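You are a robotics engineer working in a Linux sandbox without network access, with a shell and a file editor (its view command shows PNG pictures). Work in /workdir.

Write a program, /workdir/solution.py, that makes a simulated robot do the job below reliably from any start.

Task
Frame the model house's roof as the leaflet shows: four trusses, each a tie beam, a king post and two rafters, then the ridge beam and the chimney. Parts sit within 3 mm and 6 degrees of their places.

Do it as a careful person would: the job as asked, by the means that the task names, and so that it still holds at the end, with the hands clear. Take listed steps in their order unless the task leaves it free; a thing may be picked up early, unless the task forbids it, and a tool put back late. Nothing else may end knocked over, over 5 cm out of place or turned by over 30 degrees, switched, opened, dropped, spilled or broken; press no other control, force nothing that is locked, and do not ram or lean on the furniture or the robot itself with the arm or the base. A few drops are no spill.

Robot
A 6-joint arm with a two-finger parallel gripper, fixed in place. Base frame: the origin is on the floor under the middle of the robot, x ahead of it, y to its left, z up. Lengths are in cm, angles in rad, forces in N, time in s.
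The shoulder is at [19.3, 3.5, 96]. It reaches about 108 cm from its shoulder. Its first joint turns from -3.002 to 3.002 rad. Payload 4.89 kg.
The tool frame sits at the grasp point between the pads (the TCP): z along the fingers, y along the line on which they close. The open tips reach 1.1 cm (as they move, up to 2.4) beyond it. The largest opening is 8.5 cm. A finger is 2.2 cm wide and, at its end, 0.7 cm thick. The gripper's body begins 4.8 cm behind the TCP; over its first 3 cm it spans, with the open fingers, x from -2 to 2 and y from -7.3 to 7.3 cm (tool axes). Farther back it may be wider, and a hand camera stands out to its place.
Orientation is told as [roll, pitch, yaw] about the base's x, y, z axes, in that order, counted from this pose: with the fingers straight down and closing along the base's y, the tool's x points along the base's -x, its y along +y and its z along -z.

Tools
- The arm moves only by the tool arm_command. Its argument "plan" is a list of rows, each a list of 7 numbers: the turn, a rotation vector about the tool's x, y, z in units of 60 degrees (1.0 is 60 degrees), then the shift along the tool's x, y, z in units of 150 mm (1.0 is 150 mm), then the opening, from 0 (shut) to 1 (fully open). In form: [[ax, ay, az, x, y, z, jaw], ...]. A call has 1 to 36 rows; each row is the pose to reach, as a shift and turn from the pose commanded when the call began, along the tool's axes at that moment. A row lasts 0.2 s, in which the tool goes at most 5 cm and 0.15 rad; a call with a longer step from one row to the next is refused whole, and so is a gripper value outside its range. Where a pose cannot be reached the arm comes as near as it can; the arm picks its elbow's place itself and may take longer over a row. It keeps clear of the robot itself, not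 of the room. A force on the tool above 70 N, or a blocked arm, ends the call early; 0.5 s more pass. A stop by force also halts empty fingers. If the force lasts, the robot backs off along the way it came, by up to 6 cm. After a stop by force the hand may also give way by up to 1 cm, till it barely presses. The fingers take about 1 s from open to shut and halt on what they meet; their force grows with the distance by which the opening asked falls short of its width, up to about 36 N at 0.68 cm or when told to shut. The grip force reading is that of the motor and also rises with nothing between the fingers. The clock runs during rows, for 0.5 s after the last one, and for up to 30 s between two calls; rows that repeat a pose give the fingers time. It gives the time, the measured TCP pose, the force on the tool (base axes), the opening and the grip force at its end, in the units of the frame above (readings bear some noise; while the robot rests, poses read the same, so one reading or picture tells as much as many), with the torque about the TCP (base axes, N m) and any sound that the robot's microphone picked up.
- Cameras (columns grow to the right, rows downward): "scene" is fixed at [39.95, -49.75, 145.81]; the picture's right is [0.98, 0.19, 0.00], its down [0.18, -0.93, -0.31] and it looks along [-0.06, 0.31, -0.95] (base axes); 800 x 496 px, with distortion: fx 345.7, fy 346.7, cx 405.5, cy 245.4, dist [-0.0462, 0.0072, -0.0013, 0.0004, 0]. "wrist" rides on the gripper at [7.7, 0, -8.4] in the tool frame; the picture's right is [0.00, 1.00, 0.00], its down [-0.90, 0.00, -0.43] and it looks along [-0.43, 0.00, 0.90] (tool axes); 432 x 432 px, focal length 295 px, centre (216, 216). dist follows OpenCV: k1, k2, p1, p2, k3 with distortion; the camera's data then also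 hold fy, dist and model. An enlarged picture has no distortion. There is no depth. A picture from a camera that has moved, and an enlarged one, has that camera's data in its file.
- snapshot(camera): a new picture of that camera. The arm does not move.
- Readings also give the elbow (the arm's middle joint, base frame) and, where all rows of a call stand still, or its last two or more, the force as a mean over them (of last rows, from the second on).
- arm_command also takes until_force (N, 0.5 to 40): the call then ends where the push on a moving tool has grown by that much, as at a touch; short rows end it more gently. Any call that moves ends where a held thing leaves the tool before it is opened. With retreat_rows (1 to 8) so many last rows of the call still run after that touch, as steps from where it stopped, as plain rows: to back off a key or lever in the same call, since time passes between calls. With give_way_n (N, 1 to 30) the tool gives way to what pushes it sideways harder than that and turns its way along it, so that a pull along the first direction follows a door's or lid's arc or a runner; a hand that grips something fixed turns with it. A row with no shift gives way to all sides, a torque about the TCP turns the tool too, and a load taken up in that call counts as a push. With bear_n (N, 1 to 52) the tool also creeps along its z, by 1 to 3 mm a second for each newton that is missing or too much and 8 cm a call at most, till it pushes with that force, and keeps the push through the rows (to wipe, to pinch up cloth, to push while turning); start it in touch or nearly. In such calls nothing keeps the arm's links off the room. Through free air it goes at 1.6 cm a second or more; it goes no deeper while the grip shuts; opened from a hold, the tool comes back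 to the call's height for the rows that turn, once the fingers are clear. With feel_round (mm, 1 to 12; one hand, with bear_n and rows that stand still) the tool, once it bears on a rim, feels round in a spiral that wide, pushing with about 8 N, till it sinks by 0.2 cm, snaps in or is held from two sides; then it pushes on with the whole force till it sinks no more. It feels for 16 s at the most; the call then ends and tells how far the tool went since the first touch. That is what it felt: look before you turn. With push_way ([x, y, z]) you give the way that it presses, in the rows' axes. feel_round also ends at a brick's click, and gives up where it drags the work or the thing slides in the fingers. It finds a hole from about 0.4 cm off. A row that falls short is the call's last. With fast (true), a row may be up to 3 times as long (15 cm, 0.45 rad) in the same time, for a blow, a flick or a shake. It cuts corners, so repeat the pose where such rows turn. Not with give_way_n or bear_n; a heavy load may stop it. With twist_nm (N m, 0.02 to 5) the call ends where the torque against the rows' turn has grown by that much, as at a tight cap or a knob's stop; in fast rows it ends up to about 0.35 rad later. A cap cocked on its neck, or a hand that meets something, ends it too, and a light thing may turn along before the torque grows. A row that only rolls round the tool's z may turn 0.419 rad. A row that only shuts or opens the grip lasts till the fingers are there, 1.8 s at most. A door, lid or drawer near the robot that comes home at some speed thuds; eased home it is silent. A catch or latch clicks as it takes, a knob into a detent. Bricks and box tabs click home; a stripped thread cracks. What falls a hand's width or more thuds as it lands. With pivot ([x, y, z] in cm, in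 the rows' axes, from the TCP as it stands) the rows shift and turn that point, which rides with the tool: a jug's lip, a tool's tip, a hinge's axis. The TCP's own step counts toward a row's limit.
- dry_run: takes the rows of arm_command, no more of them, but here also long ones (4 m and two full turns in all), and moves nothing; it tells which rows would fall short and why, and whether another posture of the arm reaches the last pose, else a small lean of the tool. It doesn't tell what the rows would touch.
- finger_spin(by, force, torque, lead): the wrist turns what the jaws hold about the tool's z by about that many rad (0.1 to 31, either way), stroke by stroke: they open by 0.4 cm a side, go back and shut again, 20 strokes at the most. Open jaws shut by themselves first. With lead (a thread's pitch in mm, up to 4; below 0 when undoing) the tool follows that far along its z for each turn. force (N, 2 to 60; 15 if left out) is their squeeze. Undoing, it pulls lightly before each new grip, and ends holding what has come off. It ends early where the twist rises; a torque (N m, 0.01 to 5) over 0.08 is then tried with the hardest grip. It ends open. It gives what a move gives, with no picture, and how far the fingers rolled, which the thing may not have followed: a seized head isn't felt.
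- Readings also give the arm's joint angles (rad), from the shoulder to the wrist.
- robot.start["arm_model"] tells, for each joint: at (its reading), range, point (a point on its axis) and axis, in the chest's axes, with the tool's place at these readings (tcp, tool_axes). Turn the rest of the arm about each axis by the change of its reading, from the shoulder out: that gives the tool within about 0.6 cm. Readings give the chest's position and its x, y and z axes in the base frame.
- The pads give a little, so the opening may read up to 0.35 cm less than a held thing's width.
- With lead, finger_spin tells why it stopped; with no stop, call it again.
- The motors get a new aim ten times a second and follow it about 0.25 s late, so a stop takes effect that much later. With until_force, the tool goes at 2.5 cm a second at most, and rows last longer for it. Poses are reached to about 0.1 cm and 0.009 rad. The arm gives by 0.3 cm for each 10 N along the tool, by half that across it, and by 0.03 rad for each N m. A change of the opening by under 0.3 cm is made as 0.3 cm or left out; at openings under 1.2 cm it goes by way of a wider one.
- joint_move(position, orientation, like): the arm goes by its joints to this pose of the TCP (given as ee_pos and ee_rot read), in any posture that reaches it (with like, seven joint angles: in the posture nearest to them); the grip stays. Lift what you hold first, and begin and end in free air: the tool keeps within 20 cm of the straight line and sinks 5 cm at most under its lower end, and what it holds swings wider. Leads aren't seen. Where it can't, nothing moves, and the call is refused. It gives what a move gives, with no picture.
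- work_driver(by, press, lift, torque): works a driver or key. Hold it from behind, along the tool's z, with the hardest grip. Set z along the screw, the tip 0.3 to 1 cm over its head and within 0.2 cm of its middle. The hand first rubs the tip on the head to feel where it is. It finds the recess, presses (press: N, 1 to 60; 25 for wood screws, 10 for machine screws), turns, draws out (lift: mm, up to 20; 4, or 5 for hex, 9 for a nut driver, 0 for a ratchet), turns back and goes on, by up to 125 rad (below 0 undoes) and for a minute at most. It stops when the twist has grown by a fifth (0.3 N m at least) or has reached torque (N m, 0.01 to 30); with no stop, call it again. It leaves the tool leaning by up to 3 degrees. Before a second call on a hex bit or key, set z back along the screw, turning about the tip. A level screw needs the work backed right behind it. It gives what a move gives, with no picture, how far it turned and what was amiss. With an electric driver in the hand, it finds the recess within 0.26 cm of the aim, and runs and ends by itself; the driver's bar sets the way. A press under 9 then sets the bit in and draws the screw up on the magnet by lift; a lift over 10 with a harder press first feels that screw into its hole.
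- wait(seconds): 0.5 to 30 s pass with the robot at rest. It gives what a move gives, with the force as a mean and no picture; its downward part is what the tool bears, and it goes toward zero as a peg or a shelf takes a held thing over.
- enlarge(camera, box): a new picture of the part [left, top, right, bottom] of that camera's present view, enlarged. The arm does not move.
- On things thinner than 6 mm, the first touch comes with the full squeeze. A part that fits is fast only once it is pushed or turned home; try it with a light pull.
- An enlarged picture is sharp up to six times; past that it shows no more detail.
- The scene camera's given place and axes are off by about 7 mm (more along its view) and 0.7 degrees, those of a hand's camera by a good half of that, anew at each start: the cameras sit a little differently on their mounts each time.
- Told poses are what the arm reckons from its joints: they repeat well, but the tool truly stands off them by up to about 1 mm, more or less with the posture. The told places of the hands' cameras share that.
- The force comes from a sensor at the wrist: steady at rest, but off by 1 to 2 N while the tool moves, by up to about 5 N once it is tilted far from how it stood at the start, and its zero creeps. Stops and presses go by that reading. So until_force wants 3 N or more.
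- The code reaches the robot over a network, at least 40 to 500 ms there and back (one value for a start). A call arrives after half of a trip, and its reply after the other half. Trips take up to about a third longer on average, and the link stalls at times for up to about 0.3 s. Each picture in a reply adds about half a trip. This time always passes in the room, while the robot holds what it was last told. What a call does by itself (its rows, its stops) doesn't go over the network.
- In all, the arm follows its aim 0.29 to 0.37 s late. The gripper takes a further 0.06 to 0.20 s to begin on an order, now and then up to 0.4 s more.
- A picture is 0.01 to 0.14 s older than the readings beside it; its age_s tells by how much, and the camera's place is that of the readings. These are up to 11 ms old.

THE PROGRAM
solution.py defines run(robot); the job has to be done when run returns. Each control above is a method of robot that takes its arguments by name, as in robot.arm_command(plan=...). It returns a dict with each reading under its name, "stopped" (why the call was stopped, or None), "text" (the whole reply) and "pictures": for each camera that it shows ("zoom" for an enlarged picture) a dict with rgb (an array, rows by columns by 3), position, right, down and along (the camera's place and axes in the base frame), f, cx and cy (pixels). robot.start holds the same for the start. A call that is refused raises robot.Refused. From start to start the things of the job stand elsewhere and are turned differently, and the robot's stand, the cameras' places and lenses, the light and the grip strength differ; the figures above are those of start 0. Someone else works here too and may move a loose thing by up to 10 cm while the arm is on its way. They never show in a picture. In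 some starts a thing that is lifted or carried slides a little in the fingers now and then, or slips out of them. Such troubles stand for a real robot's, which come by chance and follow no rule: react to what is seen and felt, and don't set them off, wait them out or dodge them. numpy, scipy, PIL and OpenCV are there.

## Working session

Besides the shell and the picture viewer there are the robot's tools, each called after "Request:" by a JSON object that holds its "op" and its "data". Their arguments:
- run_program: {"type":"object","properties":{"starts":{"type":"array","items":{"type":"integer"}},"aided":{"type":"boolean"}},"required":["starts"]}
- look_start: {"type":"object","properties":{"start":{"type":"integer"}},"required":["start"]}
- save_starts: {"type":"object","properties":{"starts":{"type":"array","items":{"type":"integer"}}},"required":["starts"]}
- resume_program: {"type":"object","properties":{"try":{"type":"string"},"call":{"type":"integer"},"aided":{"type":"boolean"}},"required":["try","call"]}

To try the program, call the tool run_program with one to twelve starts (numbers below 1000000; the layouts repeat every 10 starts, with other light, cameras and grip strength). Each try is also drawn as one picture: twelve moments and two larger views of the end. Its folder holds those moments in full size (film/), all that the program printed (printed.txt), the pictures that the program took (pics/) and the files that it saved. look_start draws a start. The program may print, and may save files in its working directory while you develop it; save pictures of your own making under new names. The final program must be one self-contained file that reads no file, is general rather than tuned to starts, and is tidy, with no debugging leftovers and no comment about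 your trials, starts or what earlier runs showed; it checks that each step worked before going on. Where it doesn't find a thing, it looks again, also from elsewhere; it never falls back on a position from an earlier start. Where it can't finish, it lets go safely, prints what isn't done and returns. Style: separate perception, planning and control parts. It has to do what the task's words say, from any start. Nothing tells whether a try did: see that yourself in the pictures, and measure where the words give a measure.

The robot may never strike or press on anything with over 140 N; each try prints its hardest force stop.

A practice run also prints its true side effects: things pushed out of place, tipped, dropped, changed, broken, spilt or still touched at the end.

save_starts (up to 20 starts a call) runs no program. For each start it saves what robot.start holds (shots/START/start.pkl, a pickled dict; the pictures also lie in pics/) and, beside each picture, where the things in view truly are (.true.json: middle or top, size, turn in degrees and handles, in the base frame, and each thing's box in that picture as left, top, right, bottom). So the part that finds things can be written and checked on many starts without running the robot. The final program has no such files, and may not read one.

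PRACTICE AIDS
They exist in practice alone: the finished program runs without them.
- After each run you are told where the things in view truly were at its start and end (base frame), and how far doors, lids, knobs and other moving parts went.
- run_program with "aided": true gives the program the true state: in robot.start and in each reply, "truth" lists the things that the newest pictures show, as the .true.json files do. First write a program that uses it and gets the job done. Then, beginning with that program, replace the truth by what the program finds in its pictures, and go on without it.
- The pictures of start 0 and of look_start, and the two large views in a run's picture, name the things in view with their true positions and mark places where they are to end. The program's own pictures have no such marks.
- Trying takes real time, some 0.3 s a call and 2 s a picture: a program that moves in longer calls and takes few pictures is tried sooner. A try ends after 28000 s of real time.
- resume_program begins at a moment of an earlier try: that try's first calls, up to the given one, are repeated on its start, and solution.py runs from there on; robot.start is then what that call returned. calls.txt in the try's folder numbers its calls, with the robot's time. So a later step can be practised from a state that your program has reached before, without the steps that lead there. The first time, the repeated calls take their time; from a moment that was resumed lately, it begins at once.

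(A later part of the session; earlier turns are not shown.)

Request:
{"op": "run_program", "data": {"starts": [50,51,52,53,54,56,57,59]}}

```text
start 50: the program ran to its end; ended at 401 s after 152 calls; force stops 0; side effects: none; picture: runs/025_start50/film.png
truly, at the start (base frame, cm): model house middle [63.5, -10.0, 77.8], turned -90.0 degrees; rafter middle [73.6, 8.1, 75.2], turned 121.0 degrees; rafter middle [48.6, 12.3, 74.7], turned 59.0 degrees; rafter middle [63.4, 14.6, 77.2], turned 90.0 degrees; rafter middle [80.8, -12.9, 74.7], turned 27.0 degrees; rafter middle [45.3, 15.9, 74.7], turned -91.0 degrees; rafter middle [64.6, 31.2, 77.2], turned -49.0 degrees; rafter middle [48.9, 29.4, 75.3], turned 145.0 degrees; rafter middle [81.0, 37.6, 74.7], turned -26.0 degrees; tie beam middle [60.3, -35.2, 74.7], turned -3.0 degrees; king post middle [54.0, -51.3, 79.5], turned -100.0 degrees; tie beam middle [46.0, -35.7, 74.7], turned -88.0 degrees; king post middle [58.6, -52.2, 79.5], turned -100.0 degrees; tie beam middle [82.0, -42.0, 74.7], turned -85.0 degrees; king post middle [63.2, -53.0, 79.5], turned -100.0 degrees; tie beam middle [66.2, -42.3, 74.7], turned 3.0 degrees
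truly, at the end (base frame, cm): model house middle [63.5, -10.0, 77.8], turned -90.0 degrees; rafter middle [73.6, 8.1, 75.2], turned 121.0 degrees; rafter middle [48.6, 12.3, 74.7], turned 59.0 degrees; rafter middle [63.4, 14.6, 77.2], turned 90.0 degrees; rafter middle [80.8, -12.9, 74.7], turned 27.0 degrees; rafter middle [45.3, 15.9, 74.7], turned -91.0 degrees; rafter middle [64.6, 31.2, 77.2], turned -49.0 degrees; rafter middle [48.9, 29.4, 75.3], turned 145.0 degrees; rafter middle [81.0, 37.6, 74.7], turned -26.0 degrees; tie beam middle [54.5, -11.7, 79.9], turned -90.0 degrees; king post middle [54.0, -51.3, 79.5], turned -100.0 degrees; tie beam middle [60.5, -11.7, 79.9], turned -90.0 degrees; king post middle [58.6, -52.2, 79.5], turned -100.0 degrees; tie beam middle [72.5, -11.7, 79.9], turned 90.0 degrees; king post middle [63.2, -53.0, 79.5], turned -100.0 degrees; tie beam middle [66.5, -11.7, 79.9], turned -90.0 degrees
[49] Trying again: let go on purpose.
[140] Trying again: let go on purpose.

start 51: the program ran to its end; ended at 490 s after 203 calls; force stops 0; side effects: none; picture: runs/025_start51/film.png
truly, at the start (base frame, cm): model house middle [62.2, 46.6, 77.8], turned 140.0 degrees; rafter middle [30.4, 48.5, 75.2], turned -95.0 degrees; rafter middle [40.7, 43.4, 74.7], turned -45.0 degrees; rafter middle [41.5, 64.6, 75.3], turned 103.0 degrees; rafter middle [15.6, 53.7, 74.7], turned -22.0 degrees; rafter middle [15.9, 79.0, 74.7], turned -70.0 degrees; rafter middle [19.9, 61.2, 75.3], turned -6.0 degrees; rafter middle [32.5, 82.2, 74.7], turned -112.0 degrees; rafter middle [37.8, 73.3, 75.1], turned 87.0 degrees; tie beam middle [69.1, 29.7, 74.7], turned 43.0 degrees; king post middle [81.3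, 13.6, 79.5], turned -42.0 degrees; tie beam middle [68.7, 22.3, 74.7], turned 52.0 degrees; king post middle [84.5, 17.0, 79.5], turned -42.0 degrees; tie beam middle [73.8, 18.2, 74.7], turned 59.0 degrees; king post middle [87.7, 20.5, 79.5], turned -42.0 degrees; tie beam middle [90.4, 8.0, 74.7], turned 63.0 degrees
truly, at the end (base frame, cm): model house middle [62.2, 46.6, 77.8], turned 140.0 degrees; rafter middle [30.4, 48.5, 75.2], turned -95.0 degrees; rafter middle [40.7, 43.4, 74.7], turned -45.0 degrees; rafter middle [41.5, 64.6, 75.3], turned 103.0 degrees; rafter middle [15.6, 53.7, 74.7], turned -22.0 degrees; rafter middle [15.9, 79.0, 74.7], turned -70.0 degrees; rafter middle [19.9, 61.2, 75.3], turned -6.0 degrees; rafter middle [32.5, 82.2, 74.7], turned -112.0 degrees; rafter middle [37.8, 73.3, 75.1], turned 87.0 degrees; tie beam middle [66.6, 54.7, 79.9], turned 140.0 degrees; king post middle [81.3, 13.6, 79.5], turned -42.0 degrees; tie beam middle [62.8, 50.1, 79.9], turned -40.0 degrees; king post middle [84.5, 17.0, 79.5], turned -42.0 degrees; tie beam middle [58.9, 45.5, 79.9], turned -40.0 degrees; tie beam middle [55.0, 40.9, 79.9], turned -40.0 degrees; ridge beam middle [47.7, 25.3, 74.8], turned 147.0 degrees
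[68] Trying again: a part slipped out of the fingers.
[85] Trying again: let go on purpose.
[102] Trying again: let go on purpose.
[137] Trying again: let go on purpose.
[176] Trying again: a part slipped out of the fingers.

start 52: the program ran to its end; ended at 397 s after 178 calls; force stops 0; side effects: none; picture: runs/025_start52/film.png
truly, at the start (base frame, cm): model house middle [46.4, 45.7, 77.8], turned 46.0 degrees; rafter middle [12.6, 59.6, 75.3], turned -141.0 degrees; rafter middle [42.9, 67.0, 74.7], turned -125.0 degrees; rafter middle [26.0, 51.2, 74.7], turned 74.0 degrees; rafter middle [34.4, 68.9, 74.7], turned 62.0 degrees; rafter middle [2.8, 62.8, 74.7], turned 142.0 degrees; rafter middle [10.8, 72.1, 77.2], turned -45.0 degrees; rafter middle [14.1, 75.5, 77.2], turned -45.0 degrees; rafter middle [20.2, 85.1, 75.0], turned 41.0 degrees; tie beam middle [53.4, 32.9, 74.7], turned 45.0 degrees; king post middle [59.6, 5.8, 79.5], turned -49.0 degrees; tie beam middle [69.1, 49.5, 74.7], turned 119.0 degrees; king post middle [63.1, 8.9, 79.5], turned -49.0 degrees; tie beam middle [56.6, 28.6, 74.7], turned -132.0 degrees; king post middle [66.7, 12.0, 79.5], turned -49.0 degrees; tie beam middle [58.7, 17.9, 74.7], turned 43.0 degrees
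truly, at the end (base frame, cm): model house middle [46.4, 45.7, 77.8], turned 46.0 degrees; rafter middle [12.6, 59.6, 75.3], turned -141.0 degrees; rafter middle [42.9, 67.0, 74.7], turned -125.0 degrees; rafter middle [26.0, 51.2, 74.7], turned 74.0 degrees; rafter middle [34.4, 68.9, 74.7], turned 62.0 degrees; rafter middle [2.8, 62.8, 74.7], turned 142.0 degrees; rafter middle [10.8, 72.1, 77.2], turned -45.0 degrees; rafter middle [14.1, 75.5, 77.2], turned -45.0 degrees; rafter middle [20.2, 85.1, 75.0], turned 41.0 degrees; tie beam middle [54.1, 40.8, 79.9], turned -134.0 degrees; king post middle [59.6, 5.8, 79.5], turned -49.0 degrees; tie beam middle [45.4, 49.0, 79.9], turned 46.0 degrees; tie beam middle [49.8, 44.9, 79.9], turned 46.0 degrees; tie beam middle [41.1, 53.2, 79.9], turned -134.0 degrees; ridge beam middle [36.5, 29.7, 74.8], turned -38.0 degrees; model chimney middle [30.5, 84.2, 80.5], turned -18.0 degrees
[78] Trying again: let go on purpose.
[114] Trying again: let go on purpose.
[148] Trying again: let go on purpose.

start 53: the program ran to its end; ended at 399 s after 180 calls; force stops 0; side effects: none; picture: runs/025_start53/film.png
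truly, at the start (base frame, cm): model house middle [46.0, 56.9, 77.8], turned -42.0 degrees; rafter middle [57.7, 67.4, 74.7], turned 106.0 degrees; rafter middle [26.3, 68.8, 77.2], turned 127.0 degrees; rafter middle [38.7, 81.8, 75.0], turned -7.0 degrees; rafter middle [31.4, 74.7, 75.8], turned 81.0 degrees; rafter middle [14.9, 89.9, 74.7], turned -161.0 degrees; rafter middle [19.4, 61.9, 74.7], turned 134.0 degrees; rafter middle [12.9, 61.4, 74.7], turned 123.0 degrees; rafter middle [31.3, 96.8, 75.1], turned 98.0 degrees; tie beam middle [56.2, 41.7, 74.7], turned 46.0 degrees; king post middle [77.8, 22.5, 79.5], turned -27.0 degrees; tie beam middle [64.7, 39.9, 74.7], turned 31.0 degrees; king post middle [80.0, 26.7, 79.5], turned -27.0 degrees; tie beam middle [59.6, 22.1, 74.7], turned 144.0 degrees; king post middle [82.1, 30.9, 79.5], turned -27.0 degrees; tie beam middle [76.3, 40.8, 74.7], turned 37.0 degrees
truly, at the end (base frame, cm): model house middle [46.0, 56.9, 77.8], turned -42.0 degrees; rafter middle [57.7, 67.4, 74.7], turned 106.0 degrees; rafter middle [26.3, 68.8, 77.2], turned 127.0 degrees; rafter middle [38.7, 81.8, 75.0], turned -7.0 degrees; rafter middle [31.4, 74.7, 75.8], turned 81.0 degrees; rafter middle [14.9, 89.9, 74.7], turned -161.0 degrees; rafter middle [19.4, 61.9, 74.7], turned 134.0 degrees; rafter middle [12.9, 61.4, 74.7], turned 123.0 degrees; rafter middle [31.3, 96.8, 75.1], turned 98.0 degrees; tie beam middle [41.3, 49.1, 79.9], turned -42.0 degrees; king post middle [77.8, 22.5, 79.5], turned -27.0 degrees; tie beam middle [45.3, 53.5, 79.9], turned -42.0 degrees; king post middle [80.0, 26.7, 79.5], turned -27.0 degrees; tie beam middle [49.4, 57.9, 79.9], turned 138.0 degrees; king post middle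 [82.1, 30.9, 79.5], turned -27.0 degrees; tie beam middle [53.4, 62.3, 79.9], turned -42.0 degrees
[75] Trying again: let go on purpose.
[93] Trying again: let go on purpose.
[111] Trying again: let go on purpose.

start 54: the program ran to its end; ended at 376 s after 181 calls; force stops 0; side effects: none; picture: runs/025_start54/film.png
truly, at the start (base frame, cm): model house middle [55.5, 48.5, 77.8], turned -45.0 degrees; rafter middle [23.6, 55.9, 74.7], turned 132.0 degrees; rafter middle [35.1, 45.8, 74.7], turned 121.0 degrees; rafter middle [31.9, 61.4, 75.8], turned 5.0 degrees; rafter middle [62.3, 69.0, 74.7], turned -24.0 degrees; rafter middle [13.1, 74.8, 74.7], turned 22.0 degrees; rafter middle [43.7, 82.1, 74.7], turned -168.0 degrees; rafter middle [27.9, 71.9, 75.3], turned -51.0 degrees; rafter middle [54.1, 81.7, 74.7], turned 42.0 degrees; tie beam middle [62.1, 29.2, 74.7], turned 41.0 degrees; king post middle [78.6, 13.0, 79.5], turned -47.0 degrees; tie beam middle [74.7, 31.3, 74.7], turned -126.0 degrees; king post middle [82.0, 16.2, 79.5], turned -47.0 degrees; tie beam middle [84.1, 46.3, 74.7], turned 132.0 degrees; king post middle [85.5, 19.4, 79.5], turned -47.0 degrees; tie beam middle [79.4, 24.9, 74.7], turned 37.0 degrees
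truly, at the end (base frame, cm): model house middle [55.5, 48.5, 77.8], turned -45.0 degrees; rafter middle [23.6, 55.9, 74.7], turned 132.0 degrees; rafter middle [35.1, 45.8, 74.7], turned 121.0 degrees; rafter middle [31.9, 61.4, 75.8], turned 5.0 degrees; rafter middle [62.3, 69.0, 74.7], turned -24.0 degrees; rafter middle [13.1, 74.8, 74.7], turned 22.0 degrees; rafter middle [43.7, 82.1, 74.7], turned -168.0 degrees; rafter middle [27.9, 71.9, 75.3], turned -51.0 degrees; rafter middle [54.1, 81.7, 74.7], turned 42.0 degrees; tie beam middle [50.3, 40.9, 79.9], turned -45.0 degrees; king post middle [78.6, 13.0, 79.5], turned -47.0 degrees; tie beam middle [54.6, 45.1, 79.9], turned 135.0 degrees; king post middle [82.0, 16.2, 79.5], turned -47.0 degrees; tie beam middle [58.8, 49.4, 79.9], turned -45.0 degrees; king post middle [85.5, 19.4, 79.5], turned -47.0 degrees; tie beam middle [63.0, 53.7, 79.9], turned 135.0 degrees
[60] Trying again: let go on purpose.
[97] Trying again: let go on purpose.
[114] Trying again: let go on purpose.

start 56: the program ran to its end; ended at 315 s after 150 calls; force stops 0; side effects: none; picture: runs/025_start56/film.png
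truly, at the start (base frame, cm): model house middle [52.2, 43.9, 77.8], turned -42.0 degrees; rafter middle [24.4, 48.9, 74.7], turned -49.0 degrees; rafter middle [35.6, 52.8, 75.0], turned 38.0 degrees; rafter middle [56.5, 61.8, 74.7], turned 83.0 degrees; rafter middle [27.6, 57.8, 75.3], turned -164.0 degrees; rafter middle [11.6, 63.0, 74.7], turned -143.0 degrees; rafter middle [21.3, 69.9, 77.2], turned -48.0 degrees; rafter middle [19.4, 80.3, 74.7], turned -165.0 degrees; rafter middle [22.8, 71.9, 75.3], turned 0.0 degrees; tie beam middle [61.4, 26.8, 74.7], turned -144.0 degrees; king post middle [76.0, 0.8, 79.5], turned -25.0 degrees; tie beam middle [64.8, 20.2, 74.7], turned 49.0 degrees; king post middle [78.0, 5.1, 79.5], turned -25.0 degrees; tie beam middle [73.7, 20.0, 74.7], turned -126.0 degrees; king post middle [80.0, 9.4, 79.5], turned -25.0 degrees; tie beam middle [81.3, 40.8, 74.7], turned -62.0 degrees
truly, at the end (base frame, cm): model house middle [52.2, 43.9, 77.8], turned -42.0 degrees; rafter middle [24.4, 48.9, 74.7], turned -49.0 degrees; rafter middle [35.6, 52.8, 75.0], turned 38.0 degrees; rafter middle [56.5, 61.8, 74.7], turned 83.0 degrees; rafter middle [27.6, 57.8, 75.3], turned -164.0 degrees; rafter middle [11.6, 63.0, 74.7], turned -143.0 degrees; rafter middle [21.3, 69.9, 77.2], turned -48.0 degrees; rafter middle [19.4, 80.3, 74.7], turned -165.0 degrees; rafter middle [22.8, 71.9, 75.3], turned 0.0 degrees; tie beam middle [47.4, 36.1, 79.9], turned 138.0 degrees; king post middle [76.0, 0.8, 79.5], turned -25.0 degrees; tie beam middle [51.4, 40.5, 79.9], turned 138.0 degrees; king post middle [78.0, 5.1, 79.5], turned -25.0 degrees; tie beam middle [59.5, 49.4, 79.9], turned -42.0 degrees; king post middle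 [80.0, 9.4, 79.5], turned -25.0 degrees; tie beam middle [55.5, 44.9, 79.9], turned -42.0 degrees
[57] Trying again: let go on purpose.
[133] Trying again: the fingers did not close on a tie.

start 57: the program ran to its end; ended at 312 s after 155 calls; force stops 0; side effects: none; picture: runs/025_start57/film.png
truly, at the start (base frame, cm): model house middle [38.8, 49.6, 77.8], turned -43.0 degrees; rafter middle [38.9, 76.5, 74.7], turned -123.0 degrees; rafter middle [19.8, 64.6, 75.3], turned -73.0 degrees; rafter middle [23.0, 64.3, 77.2], turned 138.0 degrees; rafter middle [51.3, 64.1, 74.7], turned 35.0 degrees; rafter middle [21.6, 92.8, 74.7], turned -119.0 degrees; rafter middle [-3.0, 80.2, 74.7], turned 25.0 degrees; rafter middle [-0.9, 61.3, 74.7], turned -23.0 degrees; rafter middle [13.0, 79.4, 75.8], turned 37.0 degrees; tie beam middle [55.5, 30.6, 74.7], turned 74.0 degrees; king post middle [61.1, 13.3, 79.5], turned -53.0 degrees; tie beam middle [48.5, 14.6, 74.7], turned -35.0 degrees; king post middle [64.9, 16.1, 79.5], turned -53.0 degrees; tie beam middle [63.8, 49.3, 74.7], turned -46.0 degrees; king post middle [68.6, 19.0, 79.5], turned -53.0 degrees; tie beam middle [64.2, 25.2, 74.7], turned 43.0 degrees
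truly, at the end (base frame, cm): model house middle [38.8, 49.6, 77.8], turned -43.0 degrees; rafter middle [38.9, 76.5, 74.7], turned -123.0 degrees; rafter middle [19.8, 64.6, 75.3], turned -73.0 degrees; rafter middle [23.0, 64.3, 77.2], turned 138.0 degrees; rafter middle [51.3, 64.1, 74.7], turned 35.0 degrees; rafter middle [21.6, 92.8, 74.7], turned -119.0 degrees; rafter middle [-3.0, 80.2, 74.7], turned 25.0 degrees; rafter middle [-0.9, 61.3, 74.7], turned -23.0 degrees; rafter middle [13.0, 79.4, 75.8], turned 37.0 degrees; tie beam middle [38.0, 46.2, 79.9], turned 137.0 degrees; king post middle [61.1, 13.3, 79.5], turned -53.0 degrees; tie beam middle [46.2, 55.0, 79.9], turned 137.0 degrees; king post middle [64.9, 16.1, 79.5], turned -53.0 degrees; tie beam middle [33.9, 41.8, 79.9], turned -43.0 degrees; king post middle [68.6, 19.0, 79.5], turned -53.0 degrees; tie beam middle [42.1, 50.6, 79.9], turned 137.0 degrees
[87] Trying again: let go on purpose.

start 59: the program ran to its end; ended at 473 s after 206 calls; force stops 0; side effects: none; picture: runs/025_start59/film.png
truly, at the start (base frame, cm): model house middle [52.3, 56.3, 77.8], turned -40.0 degrees; rafter middle [15.1, 67.0, 74.7], turned 59.0 degrees; rafter middle [30.0, 88.9, 75.3], turned -42.0 degrees; rafter middle [59.0, 80.1, 74.7], turned -46.0 degrees; rafter middle [48.7, 90.9, 74.7], turned 87.0 degrees; rafter middle [26.8, 94.4, 75.3], turned -171.0 degrees; rafter middle [18.7, 86.1, 77.2], turned -44.0 degrees; rafter middle [21.9, 89.5, 77.2], turned -44.0 degrees; rafter middle [14.1, 91.2, 75.1], turned -149.0 degrees; tie beam middle [65.7, 43.3, 74.7], turned 44.0 degrees; king post middle [77.3, 24.0, 79.5], turned -70.0 degrees; tie beam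 middle [67.2, 40.2, 74.7], turned 45.0 degrees; king post middle [81.7, 25.6, 79.5], turned -70.0 degrees; tie beam middle [70.0, 37.5, 74.7], turned 43.0 degrees; king post middle [86.1, 27.2, 79.5], turned -70.0 degrees; tie beam middle [69.8, 27.5, 74.7], turned 46.0 degrees
truly, at the end (base frame, cm): model house middle [52.3, 56.3, 77.8], turned -40.0 degrees; rafter middle [15.1, 67.0, 74.7], turned 59.0 degrees; rafter middle [30.0, 88.9, 75.3], turned -42.0 degrees; rafter middle [59.0, 80.1, 74.7], turned -46.0 degrees; rafter middle [48.7, 90.9, 74.7], turned 87.0 degrees; rafter middle [26.8, 94.4, 75.3], turned -171.0 degrees; rafter middle [18.7, 86.1, 77.2], turned -44.0 degrees; rafter middle [21.9, 89.5, 77.2], turned -44.0 degrees; rafter middle [14.1, 91.2, 75.1], turned -149.0 degrees; tie beam middle [59.5, 62.0, 79.9], turned 140.0 degrees; king post middle [77.3, 24.0, 79.5], turned -70.0 degrees; tie beam middle [47.8, 48.4, 79.9], turned -40.0 degrees; king post middle [81.7, 25.6, 79.5], turned -70.0 degrees; tie beam middle [51.7, 52.9, 79.9], turned -40.0 degrees; king post middle [86.1, 27.2, 79.5], turned -70.0 degrees; tie beam middle [55.6, 57.5, 79.9], turned 140.0 degrees
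[55] Trying again: the fingers met something on their way to a tie.
[62] Trying again: let go on purpose.
[79] Trying again: let go on purpose.
[97] Trying again: let go on purpose.
```

```bash
cd /workdir && echo "dict(setbacks=20,sab={'post':.25,'rafter':.08,'ridge':.7,'chimney':.7},sabmax=1,sabat=(.3,1.0))" > dev/cfg.txt; cp -r src dev/src_026
```

```text
(no output)
```

Request:
{"op": "run_program", "data": {"starts": [70,71,72,73,74,75,76,77,78,79]}}

```text
start 70: the program ran to its end; ended at 3962 s after 1812 calls; force stops 0; side effects: chimney block was pushed out of place; picture: runs/026_start70/film.png
truly, at the start (base frame, cm): model house middle [63.5, -10.0, 77.8], turned -90.0 degrees; rafter middle [73.6, 8.1, 75.2], turned 121.0 degrees; rafter middle [48.6, 12.3, 74.7], turned 59.0 degrees; rafter middle [63.4, 14.6, 77.2], turned 90.0 degrees; rafter middle [80.8, -12.9, 74.7], turned 27.0 degrees; rafter middle [45.3, 15.9, 74.7], turned -91.0 degrees; rafter middle [64.6, 31.2, 77.2], turned -49.0 degrees; rafter middle [48.9, 29.4, 75.3], turned 145.0 degrees; rafter middle [81.0, 37.6, 74.7], turned -26.0 degrees; tie beam middle [60.3, -35.2, 74.7], turned -3.0 degrees; king post middle [54.0, -51.3, 79.5], turned -100.0 degrees; tie beam middle [46.0, -35.7, 74.7], turned -88.0 degrees; king post middle [58.6, -52.2, 79.5], turned -100.0 degrees; tie beam middle [82.0, -42.0, 74.7], turned -85.0 degrees; king post middle [63.2, -53.0, 79.5], turned -100.0 degrees; tie beam middle [66.2, -42.3, 74.7], turned 3.0 degrees
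truly, at the end (base frame, cm): model house middle [63.7, -11.3, 77.8], turned -88.0 degrees; rafter middle [72.9, -18.4, 83.2], turned -89.0 degrees; rafter middle [66.5, -7.2, 83.2], turned 92.0 degrees; rafter middle [54.6, -7.6, 83.2], turned 91.0 degrees; rafter middle [66.9, -18.5, 83.2], turned -89.0 degrees; rafter middle [72.5, -7.1, 83.2], turned 92.0 degrees; rafter middle [60.6, -7.4, 83.2], turned 92.0 degrees; rafter middle [60.9, -18.7, 83.2], turned -89.0 degrees; rafter middle [54.9, -18.9, 83.2], turned -88.0 degrees; tie beam middle [54.7, -13.3, 79.9], turned 92.0 degrees; king post middle [72.7, -12.7, 84.3], turned 92.0 degrees; tie beam middle [60.8, -13.0, 79.9], turned -88.0 degrees; king post middle [54.7, -13.3, 84.3], turned -89.0 degrees; tie beam middle [72.7, -12.8, 79.9], turned -88.0 degrees; king post middle [60.8, -13.0, 84.3], turned 92.0 degrees; tie beam middle [66.7, -12.9, 79.9], turned -88.0 degrees
[106] Trying again: a part slipped out of the fingers.
[143] Trying again: let go on purpose.
[332] Trying again: the house may have moved.
[414] Trying again: the house may have moved.
[423] Trying again: the hand has no room to put the rafter down.
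[479] Trying again: the rafter does not go into its place.
[569] Trying again: the rafter does not go into its place.
[624] Trying again: the rafter does not go into its place.
[681] Trying again: the rafter does not go into its place.
[771] Trying again: the rafter does not go into its place.
[826] Trying again: the rafter does not go into its place.
[882] Trying again: the rafter does not go into its place.
[973] Trying again: the rafter does not go into its place.
[1027] Trying again: the rafter does not go into its place.
[1082] Trying again: the rafter does not go into its place.
[1172] Trying again: the rafter does not go into its place.
[1227] Trying again: the rafter does not go into its place.
[1280] Trying again: the rafter does not go into its place.
[1336] Trying again: a part slipped out of the fingers.
[1389] Trying again: let go on purpose.
[1766] Trying again: a chimney lies otherwise than thought.
[1772] Trying again: let go on purpose.
[1812] The roof is framed.

start 71: the program ran to its end; ended at 1928 s after 836 calls; force stops 0; side effects: none; picture: runs/026_start71/film.png
truly, at the start (base frame, cm): model house middle [62.2, 46.6, 77.8], turned 140.0 degrees; rafter middle [30.4, 48.5, 75.2], turned -95.0 degrees; rafter middle [40.7, 43.4, 74.7], turned -45.0 degrees; rafter middle [41.5, 64.6, 75.3], turned 103.0 degrees; rafter middle [15.6, 53.7, 74.7], turned -22.0 degrees; rafter middle [15.9, 79.0, 74.7], turned -70.0 degrees; rafter middle [19.9, 61.2, 75.3], turned -6.0 degrees; rafter middle [32.5, 82.2, 74.7], turned -112.0 degrees; rafter middle [37.8, 73.3, 75.1], turned 87.0 degrees; tie beam middle [69.1, 29.7, 74.7], turned 43.0 degrees; king post middle [81.3, 13.6, 79.5], turned -42.0 degrees; tie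 beam middle [68.7, 22.3, 74.7], turned 52.0 degrees; king post middle [84.5, 17.0, 79.5], turned -42.0 degrees; tie beam middle [73.8, 18.2, 74.7], turned 59.0 degrees; king post middle [87.7, 20.5, 79.5], turned -42.0 degrees; tie beam middle [90.4, 8.0, 74.7], turned 63.0 degrees
truly, at the end (base frame, cm): model house middle [62.2, 46.6, 77.8], turned 140.0 degrees; rafter middle [58.5, 53.7, 83.2], turned 140.0 degrees; rafter middle [54.6, 49.2, 83.2], turned 140.0 degrees; rafter middle [62.4, 58.2, 83.2], turned 140.0 degrees; rafter middle [50.8, 44.5, 83.2], turned 140.0 degrees; rafter middle [71.0, 51.0, 83.2], turned -40.0 degrees; rafter middle [67.1, 46.4, 83.2], turned -40.0 degrees; rafter middle [63.3, 41.8, 83.2], turned -41.0 degrees; rafter middle [59.4, 37.3, 83.2], turned -40.0 degrees; tie beam middle [66.7, 54.6, 79.9], turned -40.0 degrees; king post middle [55.1, 40.9, 84.3], turned -40.0 degrees; tie beam middle [62.8, 50.0, 79.9], turned -40.0 degrees; king post middle [58.9, 45.5, 84.3], turned -41.0 degrees; tie beam middle [59.0, 45.5, 79.9], turned -40.0 degrees; king post middle [66.7, 54.6, 84.3], turned -40.0 degrees; tie beam middle [55.1, 40.9, 79.9], turned -40.0 degrees
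[719] Trying again: let go on purpose.
[802] Trying again: let go on purpose.
[836] The roof is framed.

start 72: the program ran to its end; ended at 2788 s after 1221 calls; force stops 0; side effects: none; picture: runs/026_start72/film.png
truly, at the start (base frame, cm): model house middle [46.4, 45.7, 77.8], turned 46.0 degrees; rafter middle [12.6, 59.6, 75.3], turned -141.0 degrees; rafter middle [42.9, 67.0, 74.7], turned -125.0 degrees; rafter middle [26.0, 51.2, 74.7], turned 74.0 degrees; rafter middle [34.4, 68.9, 74.7], turned 62.0 degrees; rafter middle [2.8, 62.8, 74.7], turned 142.0 degrees; rafter middle [10.8, 72.1, 77.2], turned -45.0 degrees; rafter middle [14.1, 75.5, 77.2], turned -45.0 degrees; rafter middle [20.2, 85.1, 75.0], turned 41.0 degrees; tie beam middle [53.4, 32.9, 74.7], turned 45.0 degrees; king post middle [59.6, 5.8, 79.5], turned -49.0 degrees; tie beam middle [69.1, 49.5, 74.7], turned 119.0 degrees; king post middle [63.1, 8.9, 79.5], turned -49.0 degrees; tie beam middle [56.6, 28.6, 74.7], turned -132.0 degrees; king post middle [66.7, 12.0, 79.5], turned -49.0 degrees; tie beam middle [58.7, 17.9, 74.7], turned 43.0 degrees
truly, at the end (base frame, cm): model house middle [46.6, 45.2, 77.8], turned 48.0 degrees; rafter middle [50.7, 36.4, 83.2], turned -131.0 degrees; rafter middle [49.4, 52.7, 83.2], turned 48.0 degrees; rafter middle [37.4, 48.4, 83.2], turned -132.0 degrees; rafter middle [44.9, 56.8, 83.2], turned 48.0 degrees; rafter middle [58.2, 44.8, 83.2], turned 48.0 degrees; rafter middle [41.8, 44.4, 83.2], turned -132.0 degrees; rafter middle [46.3, 40.4, 83.2], turned -133.0 degrees; rafter middle [53.8, 48.8, 83.2], turned 48.0 degrees; tie beam middle [54.5, 40.6, 79.9], turned 48.0 degrees; king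 post middle [45.6, 48.6, 84.3], turned 48.0 degrees; tie beam middle [45.6, 48.6, 79.9], turned -132.0 degrees; king post middle [50.1, 44.6, 84.3], turned 48.0 degrees; tie beam middle [50.1, 44.6, 79.9], turned 48.0 degrees; king post middle [41.2, 52.6, 84.3], turned 48.0 degrees; tie beam middle [41.2, 52.6, 79.9], turned -132.0 degrees
[120] Trying again: the fingers did not close on a tie.
[170] Trying again: let go on purpose.
[236] Trying again: a part slipped out of the fingers.
[289] Trying again: let go on purpose.
[330] Trying again: the hand has no room to put the rafter down.
[354] Trying again: a rafter lies otherwise than thought.
[860] Trying again: let go on purpose.
[902] Trying again: a ridge is not where it was.
[909] Trying again: a ridge is not where it was.
[916] Trying again: a ridge is not where it was.
[958] Trying again: a ridge is not where it was.
[986] Trying again: let go on purpose.
[1011] Trying again: a part slipped out of the fingers.
[1024] Trying again: a chimney is not where it was.
[1030] Trying again: a part slipped out of the fingers.
[1058] Trying again: the holder may have moved.
[1167] Trying again: the chimney did not sit in the fingers as it should.
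[1221] The roof is framed.

start 73: the program ran to its end; ended at 1078 s after 545 calls; force stops 0; side effects: none; picture: runs/026_start73/film.png
truly, at the start (base frame, cm): model house middle [46.0, 56.9, 77.8], turned -42.0 degrees; rafter middle [57.7, 67.4, 74.7], turned 106.0 degrees; rafter middle [26.3, 68.8, 77.2], turned 127.0 degrees; rafter middle [38.7, 81.8, 75.0], turned -7.0 degrees; rafter middle [31.4, 74.7, 75.8], turned 81.0 degrees; rafter middle [14.9, 89.9, 74.7], turned -161.0 degrees; rafter middle [19.4, 61.9, 74.7], turned 134.0 degrees; rafter middle [12.9, 61.4, 74.7], turned 123.0 degrees; rafter middle [31.3, 96.8, 75.1], turned 98.0 degrees; tie beam middle [56.2, 41.7, 74.7], turned 46.0 degrees; king post middle [77.8, 22.5, 79.5], turned -27.0 degrees; tie beam middle [64.7, 39.9, 74.7], turned 31.0 degrees; king post middle [80.0, 26.7, 79.5], turned -27.0 degrees; tie beam middle [59.6, 22.1, 74.7], turned 144.0 degrees; king post middle [82.1, 30.9, 79.5], turned -27.0 degrees; tie beam middle [76.3, 40.8, 74.7], turned 37.0 degrees
truly, at the end (base frame, cm): model house middle [46.0, 56.9, 77.8], turned -42.0 degrees; rafter middle [57.7, 67.4, 74.7], turned 106.0 degrees; rafter middle [26.3, 68.8, 77.2], turned 127.0 degrees; rafter middle [38.7, 81.8, 75.0], turned -7.0 degrees; rafter middle [31.4, 74.7, 75.8], turned 81.0 degrees; rafter middle [14.9, 89.9, 74.7], turned -161.0 degrees; rafter middle [19.4, 61.9, 74.7], turned 134.0 degrees; rafter middle [12.9, 61.4, 74.7], turned 123.0 degrees; rafter middle [31.3, 96.8, 75.1], turned 98.0 degrees; tie beam middle [41.3, 49.0, 79.9], turned -42.0 degrees; king post middle [49.4, 57.9, 84.3], turned -42.0 degrees; tie beam middle [49.4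, 57.9, 79.9], turned -42.0 degrees; king post middle [45.4, 53.5, 84.3], turned -42.0 degrees; tie beam middle [53.4, 62.4, 79.9], turned -42.0 degrees; king post middle [42.1, 54.6, 77.9], turned -43.0 degrees; tie beam middle [45.3, 53.5, 79.9], turned -42.0 degrees
[257] Trying again: let go on purpose.
[304] Trying again: no post can be reached.
[304] Trying again: no post can be reached.
[304] Trying again: no post can be reached.
[344] Trying again: no post can be reached.
[344] Trying again: no post can be reached.
[344] Trying again: no post can be reached.
[385] Trying again: no post can be reached.
[385] Trying again: no post can be reached.
[385] Trying again: no post can be reached.
[424] Trying again: no post can be reached.
[424] Trying again: no post can be reached.
[424] Trying again: no post can be reached.
[464] Trying again: no post can be reached.
[464] Trying again: no post can be reached.
[464] Trying again: no post can be reached.
[504] Trying again: no post can be reached.
[504] Trying again: no post can be reached.
[504] Trying again: no post can be reached.
[544] Trying again: no post can be reached.
[544] Trying again: no post can be reached.
[545] Not done: king post 4, rafter 1 on the chimney's side, rafter 2 on the chimney's side, rafter 3 on t

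start 74: the program ran to its end; ended at 1691 s after 728 calls; force stops 0; side effects: none; picture: runs/026_start74/film.png
truly, at the start (base frame, cm): model house middle [55.5, 48.5, 77.8], turned -45.0 degrees; rafter middle [23.6, 55.9, 74.7], turned 132.0 degrees; rafter middle [35.1, 45.8, 74.7], turned 121.0 degrees; rafter middle [31.9, 61.4, 75.8], turned 5.0 degrees; rafter middle [62.3, 69.0, 74.7], turned -24.0 degrees; rafter middle [13.1, 74.8, 74.7], turned 22.0 degrees; rafter middle [43.7, 82.1, 74.7], turned -168.0 degrees; rafter middle [27.9, 71.9, 75.3], turned -51.0 degrees; rafter middle [54.1, 81.7, 74.7], turned 42.0 degrees; tie beam middle [62.1, 29.2, 74.7], turned 41.0 degrees; king post middle [78.6, 13.0, 79.5], turned -47.0 degrees; tie beam middle [74.7, 31.3, 74.7], turned -126.0 degrees; king post middle [82.0, 16.2, 79.5], turned -47.0 degrees; tie beam middle [84.1, 46.3, 74.7], turned 132.0 degrees; king post middle [85.5, 19.4, 79.5], turned -47.0 degrees; tie beam middle [79.4, 24.9, 74.7], turned 37.0 degrees
truly, at the end (base frame, cm): model house middle [55.4, 48.5, 77.8], turned -45.0 degrees; rafter middle [59.1, 57.7, 83.2], turned 135.0 degrees; rafter middle [54.8, 53.4, 83.2], turned 135.0 degrees; rafter middle [46.3, 45.0, 83.2], turned 135.0 degrees; rafter middle [54.3, 36.9, 83.2], turned -46.0 degrees; rafter middle [62.8, 45.4, 83.2], turned -46.0 degrees; rafter middle [67.0, 49.7, 83.2], turned -46.0 degrees; rafter middle [50.5, 49.1, 83.2], turned 135.0 degrees; rafter middle [58.5, 41.2, 83.2], turned -45.0 degrees; tie beam middle [50.3, 41.0, 79.9], turned -45.0 degrees; king post middle [63.1, 53.7, 84.3], turned -45.0 degrees; tie beam middle [54.5, 45.2, 79.9], turned -45.0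 degrees; king post middle [50.3, 41.0, 84.3], turned 135.0 degrees; tie beam middle [58.8, 49.4, 79.9], turned 135.0 degrees; king post middle [54.5, 45.1, 84.3], turned 136.0 degrees; tie beam middle [63.1, 53.7, 79.9], turned -45.0 degrees
[388] Trying again: let go on purpose.
[438] Trying again: a part slipped out of the fingers.
[637] Trying again: let go on purpose.
[695] Trying again: let go on purpose.
[728] The roof is framed.

start 75: the program ran to its end; ended at 2056 s after 874 calls; force stops 0; side effects: none; picture: runs/026_start75/film.png
truly, at the start (base frame, cm): model house middle [59.7, 44.2, 77.8], turned -46.0 degrees; rafter middle [19.0, 57.5, 74.7], turned 121.0 degrees; rafter middle [44.3, 80.2, 74.7], turned 10.0 degrees; rafter middle [48.7, 58.5, 74.7], turned 14.0 degrees; rafter middle [57.9, 69.2, 74.7], turned 44.0 degrees; rafter middle [39.8, 80.0, 75.1], turned -174.0 degrees; rafter middle [17.5, 56.1, 74.7], turned 117.0 degrees; rafter middle [22.8, 78.8, 74.7], turned -10.0 degrees; rafter middle [50.8, 75.5, 74.7], turned 92.0 degrees; tie beam middle [62.1, 19.1, 74.7], turned 140.0 degrees; king post middle [81.9, 18.8, 79.5], turned -61.0 degrees; tie beam middle [75.9, 31.9, 74.7], turned 65.0 degrees; king post middle [86.0, 21.0, 79.5], turned -61.0 degrees; tie beam middle [77.6, 22.8, 74.7], turned 45.0 degrees; king post middle [90.1, 23.3, 79.5], turned -61.0 degrees; tie beam middle [101.3, 18.0, 74.7], turned -143.0 degrees
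truly, at the end (base frame, cm): model house middle [59.7, 44.2, 77.8], turned -46.0 degrees; rafter middle [68.7, 45.8, 77.8], turned -54.0 degrees; rafter middle [62.6, 36.7, 83.2], turned -47.0 degrees; rafter middle [59.2, 49.0, 83.2], turned 133.0 degrees; rafter middle [50.5, 40.8, 83.2], turned 134.0 degrees; rafter middle [63.5, 53.2, 83.2], turned 134.0 degrees; rafter middle [66.9, 40.8, 83.2], turned -46.0 degrees; rafter middle [54.9, 44.9, 83.2], turned 133.0 degrees; rafter middle [58.3, 32.6, 83.2], turned -46.0 degrees; tie beam middle [58.7, 40.8, 79.9], turned 134.0 degrees; king post middle [54.4, 36.7, 84.3], turned 133.0 degrees; tie beam middle [54.4, 36.7, 79.9], turned 134.0 degrees; king post middle [58.7, 40.8, 84.3], turned 133.0 degrees; tie beam middle [63.1, 44.9, 79.9], turned -46.0 degrees; king post middle [63.1, 44.9, 84.3], turned 135.0 degrees; tie beam middle [67.4, 49.1, 79.9], turned 134.0 degrees
[397] Trying again: a rafter lies otherwise than thought.
[605] Trying again: let go on purpose.
[637] Trying again: a rafter lies otherwise than thought.
[650] Trying again: the fingers met something on their way to a rafter.
[675] Trying again: no rafter can be reached.
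[675] Trying again: no rafter can be reached.
[675] Trying again: no rafter can be reached.
[713] Trying again: no rafter can be reached.
[713] Trying again: no rafter can be reached.
[713] Trying again: no rafter can be reached.
[753] Trying again: no rafter can be reached.
[753] Trying again: no rafter can be reached.
[753] Trying again: no rafter can be reached.
[793] Trying again: no rafter can be reached.
[793] Trying again: no rafter can be reached.
[793] Trying again: no rafter can be reached.
[833] Trying again: no rafter can be reached.
[833] Trying again: no rafter can be reached.
[833] Trying again: no rafter can be reached.
[873] Trying again: no rafter can be reached.
[873] Trying again: no rafter can be reached.
[874] Not done: rafter 4 on the far side, ridge beam, chimney.

start 76: the program ran to its end; ended at 2725 s after 1411 calls; force stops 0; side effects: ridge beam on the floor; picture: runs/026_start76/film.png
truly, at the start (base frame, cm): model house middle [52.2, 43.9, 77.8], turned -42.0 degrees; rafter middle [24.4, 48.9, 74.7], turned -49.0 degrees; rafter middle [35.6, 52.8, 75.0], turned 38.0 degrees; rafter middle [56.5, 61.8, 74.7], turned 83.0 degrees; rafter middle [27.6, 57.8, 75.3], turned -164.0 degrees; rafter middle [11.6, 63.0, 74.7], turned -143.0 degrees; rafter middle [21.3, 69.9, 77.2], turned -48.0 degrees; rafter middle [19.4, 80.3, 74.7], turned -165.0 degrees; rafter middle [22.8, 71.9, 75.3], turned 0.0 degrees; tie beam middle [61.5, 26.8, 74.7], turned -144.0 degrees; king post middle [76.0, 0.8, 79.5], turned -25.0 degrees; tie beam middle [64.8, 20.1, 74.7], turned 49.0 degrees; king post middle [78.0, 5.1, 79.5], turned -25.0 degrees; tie beam middle [73.7, 20.0, 74.7], turned -126.0 degrees; king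 post middle [80.0, 9.3, 79.5], turned -25.0 degrees; tie beam middle [81.3, 40.8, 74.7], turned -62.0 degrees
truly, at the end (base frame, cm): model house middle [52.2, 43.8, 77.8], turned -42.0 degrees; rafter middle [51.3, 48.7, 83.2], turned 138.0 degrees; rafter middle [63.6, 45.5, 83.2], turned -42.0 degrees; rafter middle [59.6, 41.1, 83.2], turned -42.0 degrees; rafter middle [43.2, 39.8, 83.2], turned 138.0 degrees; rafter middle [55.3, 53.1, 83.2], turned 138.0 degrees; rafter middle [47.3, 44.3, 83.2], turned 138.0 degrees; rafter middle [55.6, 36.7, 83.2], turned -42.0 degrees; rafter middle [51.6, 32.2, 83.2], turned -42.0 degrees; tie beam middle [47.4, 36.0, 79.9], turned -42.0 degrees; king post middle [55.4, 44.9, 84.3], turned 138.0 degrees; tie beam middle [51.4, 40.4, 79.9], turned -42.0 degrees; king post middle [51.4, 40.5, 84.3], turned -43.0 degrees; tie beam middle [59.5, 49.4, 79.9], turned 138.0 degrees; king post middle [59.4, 49.3, 84.3], turned -43.0 degrees; tie beam middle [55.4, 44.9, 79.9], turned 138.0 degrees
[110] Trying again: a part slipped out of the fingers.
[187] Trying again: let go on purpose.
[384] Trying again: let go on purpose.
[626] Trying again: a rafter lies otherwise than thought.
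[712] Trying again: let go on purpose.
[763] Trying again: a ridge is not to be found.
[799] Trying again: a ridge is not to be found.
[835] Trying again: a ridge is not to be found.
[871] Trying again: a ridge is not to be found.
[907] Trying again: a ridge is not to be found.
[943] Trying again: a ridge is not to be found.
[979] Trying again: a ridge is not to be found.
[1015] Trying again: a ridge is not to be found.
[1051] Trying again: a ridge is not to be found.
[1087] Trying again: a ridge is not to be found.
[1123] Trying again: a ridge is not to be found.
[1159] Trying again: a ridge is not to be found.
[1195] Trying again: a ridge is not to be found.
[1231] Trying again: a ridge is not to be found.
[1267] Trying again: a ridge is not to be found.
[1303] Trying again: a ridge is not to be found.
[1339] Trying again: a ridge is not to be found.
[1375] Trying again: a ridge is not to be found.
[1411] Trying again: a ridge is not to be found.
[1411] Not done: ridge beam, chimney.

start 77: the program ran to its end; ended at 864 s after 477 calls; force stops 0; side effects: none; picture: runs/026_start77/film.png
truly, at the start (base frame, cm): model house middle [38.8, 49.6, 77.8], turned -43.0 degrees; rafter middle [38.9, 76.5, 74.7], turned -123.0 degrees; rafter middle [19.8, 64.6, 75.3], turned -73.0 degrees; rafter middle [23.0, 64.3, 77.2], turned 138.0 degrees; rafter middle [51.3, 64.1, 74.7], turned 35.0 degrees; rafter middle [21.6, 92.8, 74.7], turned -119.0 degrees; rafter middle [-3.0, 80.2, 74.7], turned 25.0 degrees; rafter middle [-0.9, 61.3, 74.7], turned -23.0 degrees; rafter middle [13.0, 79.4, 75.8], turned 37.0 degrees; tie beam middle [55.5, 30.6, 74.7], turned 74.0 degrees; king post middle [61.1, 13.3, 79.5], turned -53.0 degrees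; tie beam middle [48.5, 14.6, 74.7], turned -35.0 degrees; king post middle [64.9, 16.1, 79.5], turned -53.0 degrees; tie beam middle [63.8, 49.3, 74.7], turned -46.0 degrees; king post middle [68.6, 19.0, 79.5], turned -53.0 degrees; tie beam middle [64.2, 25.2, 74.7], turned 43.0 degrees
truly, at the end (base frame, cm): model house middle [38.8, 49.6, 77.8], turned -43.0 degrees; rafter middle [38.9, 76.5, 74.7], turned -123.0 degrees; rafter middle [19.8, 64.6, 75.3], turned -73.0 degrees; rafter middle [23.0, 64.3, 77.2], turned 138.0 degrees; rafter middle [51.3, 64.1, 74.7], turned 35.0 degrees; rafter middle [21.6, 92.8, 74.7], turned -119.0 degrees; rafter middle [-3.0, 80.2, 74.7], turned 25.0 degrees; rafter middle [13.0, 79.4, 75.8], turned 37.0 degrees; tie beam middle [38.0, 46.3, 79.9], turned -43.0 degrees; king post middle [33.9, 41.9, 84.3], turned 137.0 degrees; tie beam middle [46.2, 55.0, 79.9], turned -43.0 degrees; king post middle [36.9, 44.6, 77.6], turned -41.0 degrees; tie beam middle [33.9, 41.9, 79.9], turned -43.0 degrees; king post middle [38.0, 46.3, 84.3], turned -43.0 degrees; tie beam middle [42.0, 50.6, 79.9], turned -43.0 degrees; king post middle [42.0, 50.6, 84.3], turned -43.0 degrees
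[167] Trying again: let go on purpose.
[230] Trying again: no post can be reached.
[230] Trying again: no post can be reached.
[230] Trying again: no post can be reached.
[272] Trying again: no post can be reached.
[272] Trying again: no post can be reached.
[272] Trying again: no post can be reached.
[313] Trying again: no post can be reached.
[313] Trying again: no post can be reached.
[313] Trying again: no post can be reached.
[354] Trying again: no post can be reached.
[354] Trying again: no post can be reached.
[354] Trying again: no post can be reached.
[395] Trying again: no post can be reached.
[395] Trying again: no post can be reached.
[395] Trying again: no post can be reached.
[435] Trying again: no post can be reached.
[435] Trying again: no post can be reached.
[435] Trying again: no post can be reached.
[476] Trying again: no post can be reached.
[476] Trying again: no post can be reached.
[477] Not done: king post 4, rafter 1 on the chimney's side, rafter 2 on the chimney's side, rafter 3 on t

start 78: the program ran to its end; ended at 2469 s after 1046 calls; force stops 0; side effects: none; picture: runs/026_start78/film.png
truly, at the start (base frame, cm): model house middle [57.3, -15.2, 77.8], turned -90.0 degrees; rafter middle [57.4, 7.1, 75.3], turned 164.0 degrees; rafter middle [44.3, 11.9, 74.7], turned -101.0 degrees; rafter middle [77.5, -11.2, 74.7], turned 17.0 degrees; rafter middle [90.6, 18.3, 74.7], turned -91.0 degrees; rafter middle [43.9, 25.0, 75.1], turned -121.0 degrees; rafter middle [59.7, 21.7, 75.3], turned -86.0 degrees; rafter middle [39.4, 11.8, 74.7], turned -89.0 degrees; rafter middle [75.6, 24.2, 74.7], turned -142.0 degrees; tie beam middle [56.6, -32.0, 74.7], turned 6.0 degrees; king post middle [50.9, -61.6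, 79.5], turned -83.0 degrees; tie beam middle [77.9, -46.5, 74.7], turned -100.0 degrees; king post middle [55.6, -61.0, 79.5], turned -83.0 degrees; tie beam middle [41.1, -53.8, 74.7], turned 101.0 degrees; king post middle [60.2, -60.4, 79.5], turned -83.0 degrees; tie beam middle [62.1, -46.5, 74.7], turned 3.0 degrees
truly, at the end (base frame, cm): model house middle [57.3, -15.2, 77.8], turned -90.0 degrees; rafter middle [48.3, -22.5, 83.2], turned -90.0 degrees; rafter middle [54.4, -11.3, 83.2], turned 90.0 degrees; rafter middle [66.3, -22.7, 83.2], turned -91.0 degrees; rafter middle [60.3, -22.6, 83.2], turned -91.0 degrees; rafter middle [54.3, -22.6, 83.2], turned -91.0 degrees; rafter middle [48.3, -11.3, 83.2], turned 90.0 degrees; rafter middle [60.4, -11.4, 83.2], turned 90.0 degrees; rafter middle [66.4, -11.4, 83.2], turned 90.0 degrees; tie beam middle [48.3, -16.9, 79.9], turned 90.0 degrees; king post middle [66.4, -17.1, 84.3], turned -90.0 degrees; tie beam middle [60.3, -17.0, 79.9], turned -90.0 degrees; king post middle [60.4, -17.0, 84.3], turned 90.0 degrees; tie beam middle [66.3, -17.0, 79.9], turned 90.0 degrees; king post middle [54.4, -16.9, 84.3], turned 90.0 degrees; tie beam middle [54.3, -16.9, 79.9], turned -90.0 degrees
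[195] Trying again: let go on purpose.
[435] Trying again: let go on purpose.
[623] Trying again: the fingers did not close on a rafter.
[697] Trying again: let go on purpose.
[806] Trying again: no ridge can be reached.
[806] Trying again: no ridge can be reached.
[806] Trying again: no ridge can be reached.
[846] Trying again: no ridge can be reached.
[846] Trying again: no ridge can be reached.
[846] Trying again: no ridge can be reached.
[886] Trying again: no ridge can be reached.
[886] Trying again: no ridge can be reached.
[886] Trying again: no ridge can be reached.
[926] Trying again: no ridge can be reached.
[926] Trying again: no ridge can be reached.
[926] Trying again: no ridge can be reached.
[966] Trying again: no ridge can be reached.
[966] Trying again: no ridge can be reached.
[966] Trying again: no ridge can be reached.
[1006] Trying again: no ridge can be reached.
[1006] Trying again: no ridge can be reached.
[1006] Trying again: no ridge can be reached.
[1046] Trying again: no ridge can be reached.
[1046] Not done: ridge beam, chimney.

start 79: the program ran to its end; ended at 2801 s after 1084 calls; force stops 0; side effects: none; picture: runs/026_start79/film.png
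truly, at the start (base frame, cm): model house middle [52.3, 56.3, 77.8], turned -40.0 degrees; rafter middle [15.1, 67.0, 74.7], turned 59.0 degrees; rafter middle [30.0, 88.9, 75.3], turned -42.0 degrees; rafter middle [59.0, 80.1, 74.7], turned -46.0 degrees; rafter middle [48.7, 90.9, 74.7], turned 87.0 degrees; rafter middle [26.8, 94.4, 75.3], turned -171.0 degrees; rafter middle [18.7, 86.1, 77.2], turned -44.0 degrees; rafter middle [21.9, 89.5, 77.2], turned -44.0 degrees; rafter middle [14.1, 91.2, 75.1], turned -149.0 degrees; tie beam middle [65.7, 43.3, 74.7], turned 44.0 degrees; king post middle [77.3, 24.0, 79.5], turned -70.0 degrees; tie beam middle [67.2, 40.2, 74.7], turned 45.0 degrees; king post middle [81.7, 25.6, 79.5], turned -70.0 degrees; tie beam middle [70.0, 37.5, 74.7], turned 43.0 degrees; king post middle [86.1, 27.2, 79.5], turned -70.0 degrees; tie beam middle [69.8, 27.5, 74.7], turned 46.0 degrees
truly, at the end (base frame, cm): model house middle [52.3, 56.3, 77.8], turned -40.0 degrees; rafter middle [51.3, 61.1, 83.2], turned 140.0 degrees; rafter middle [55.2, 65.7, 83.2], turned 140.0 degrees; rafter middle [59.9, 53.9, 83.2], turned -40.0 degrees; rafter middle [63.8, 58.5, 83.2], turned -40.0 degrees; rafter middle [52.1, 44.7, 83.2], turned -40.0 degrees; rafter middle [43.6, 52.0, 83.2], turned 141.0 degrees; rafter middle [47.5, 56.5, 83.2], turned 139.0 degrees; rafter middle [56.0, 49.2, 83.2], turned -40.0 degrees; tie beam middle [47.9, 48.3, 79.9], turned -40.0 degrees; king post middle [47.9, 48.3, 84.3], turned 140.0 degrees; tie beam middle [51.7, 52.8, 79.9], turned 140.0 degrees; king post middle [51.7, 52.9, 84.3], turned -40.0 degrees; tie beam middle [55.6, 57.5, 79.9], turned -40.0 degrees; king post middle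 [55.6, 57.5, 84.3], turned 140.0 degrees; tie beam middle [59.5, 62.1, 79.9], turned -40.0 degrees
[108] Trying again: a part slipped out of the fingers.
[142] Trying again: a part slipped out of the fingers.
[502] Trying again: let go on purpose.
[537] Trying again: a part slipped out of the fingers.
[629] Trying again: a part slipped out of the fingers.
[955] Trying again: let go on purpose.
[987] Trying again: a ridge is not where it was.
[1037] Trying again: let go on purpose.
[1084] The roof is framed.
```

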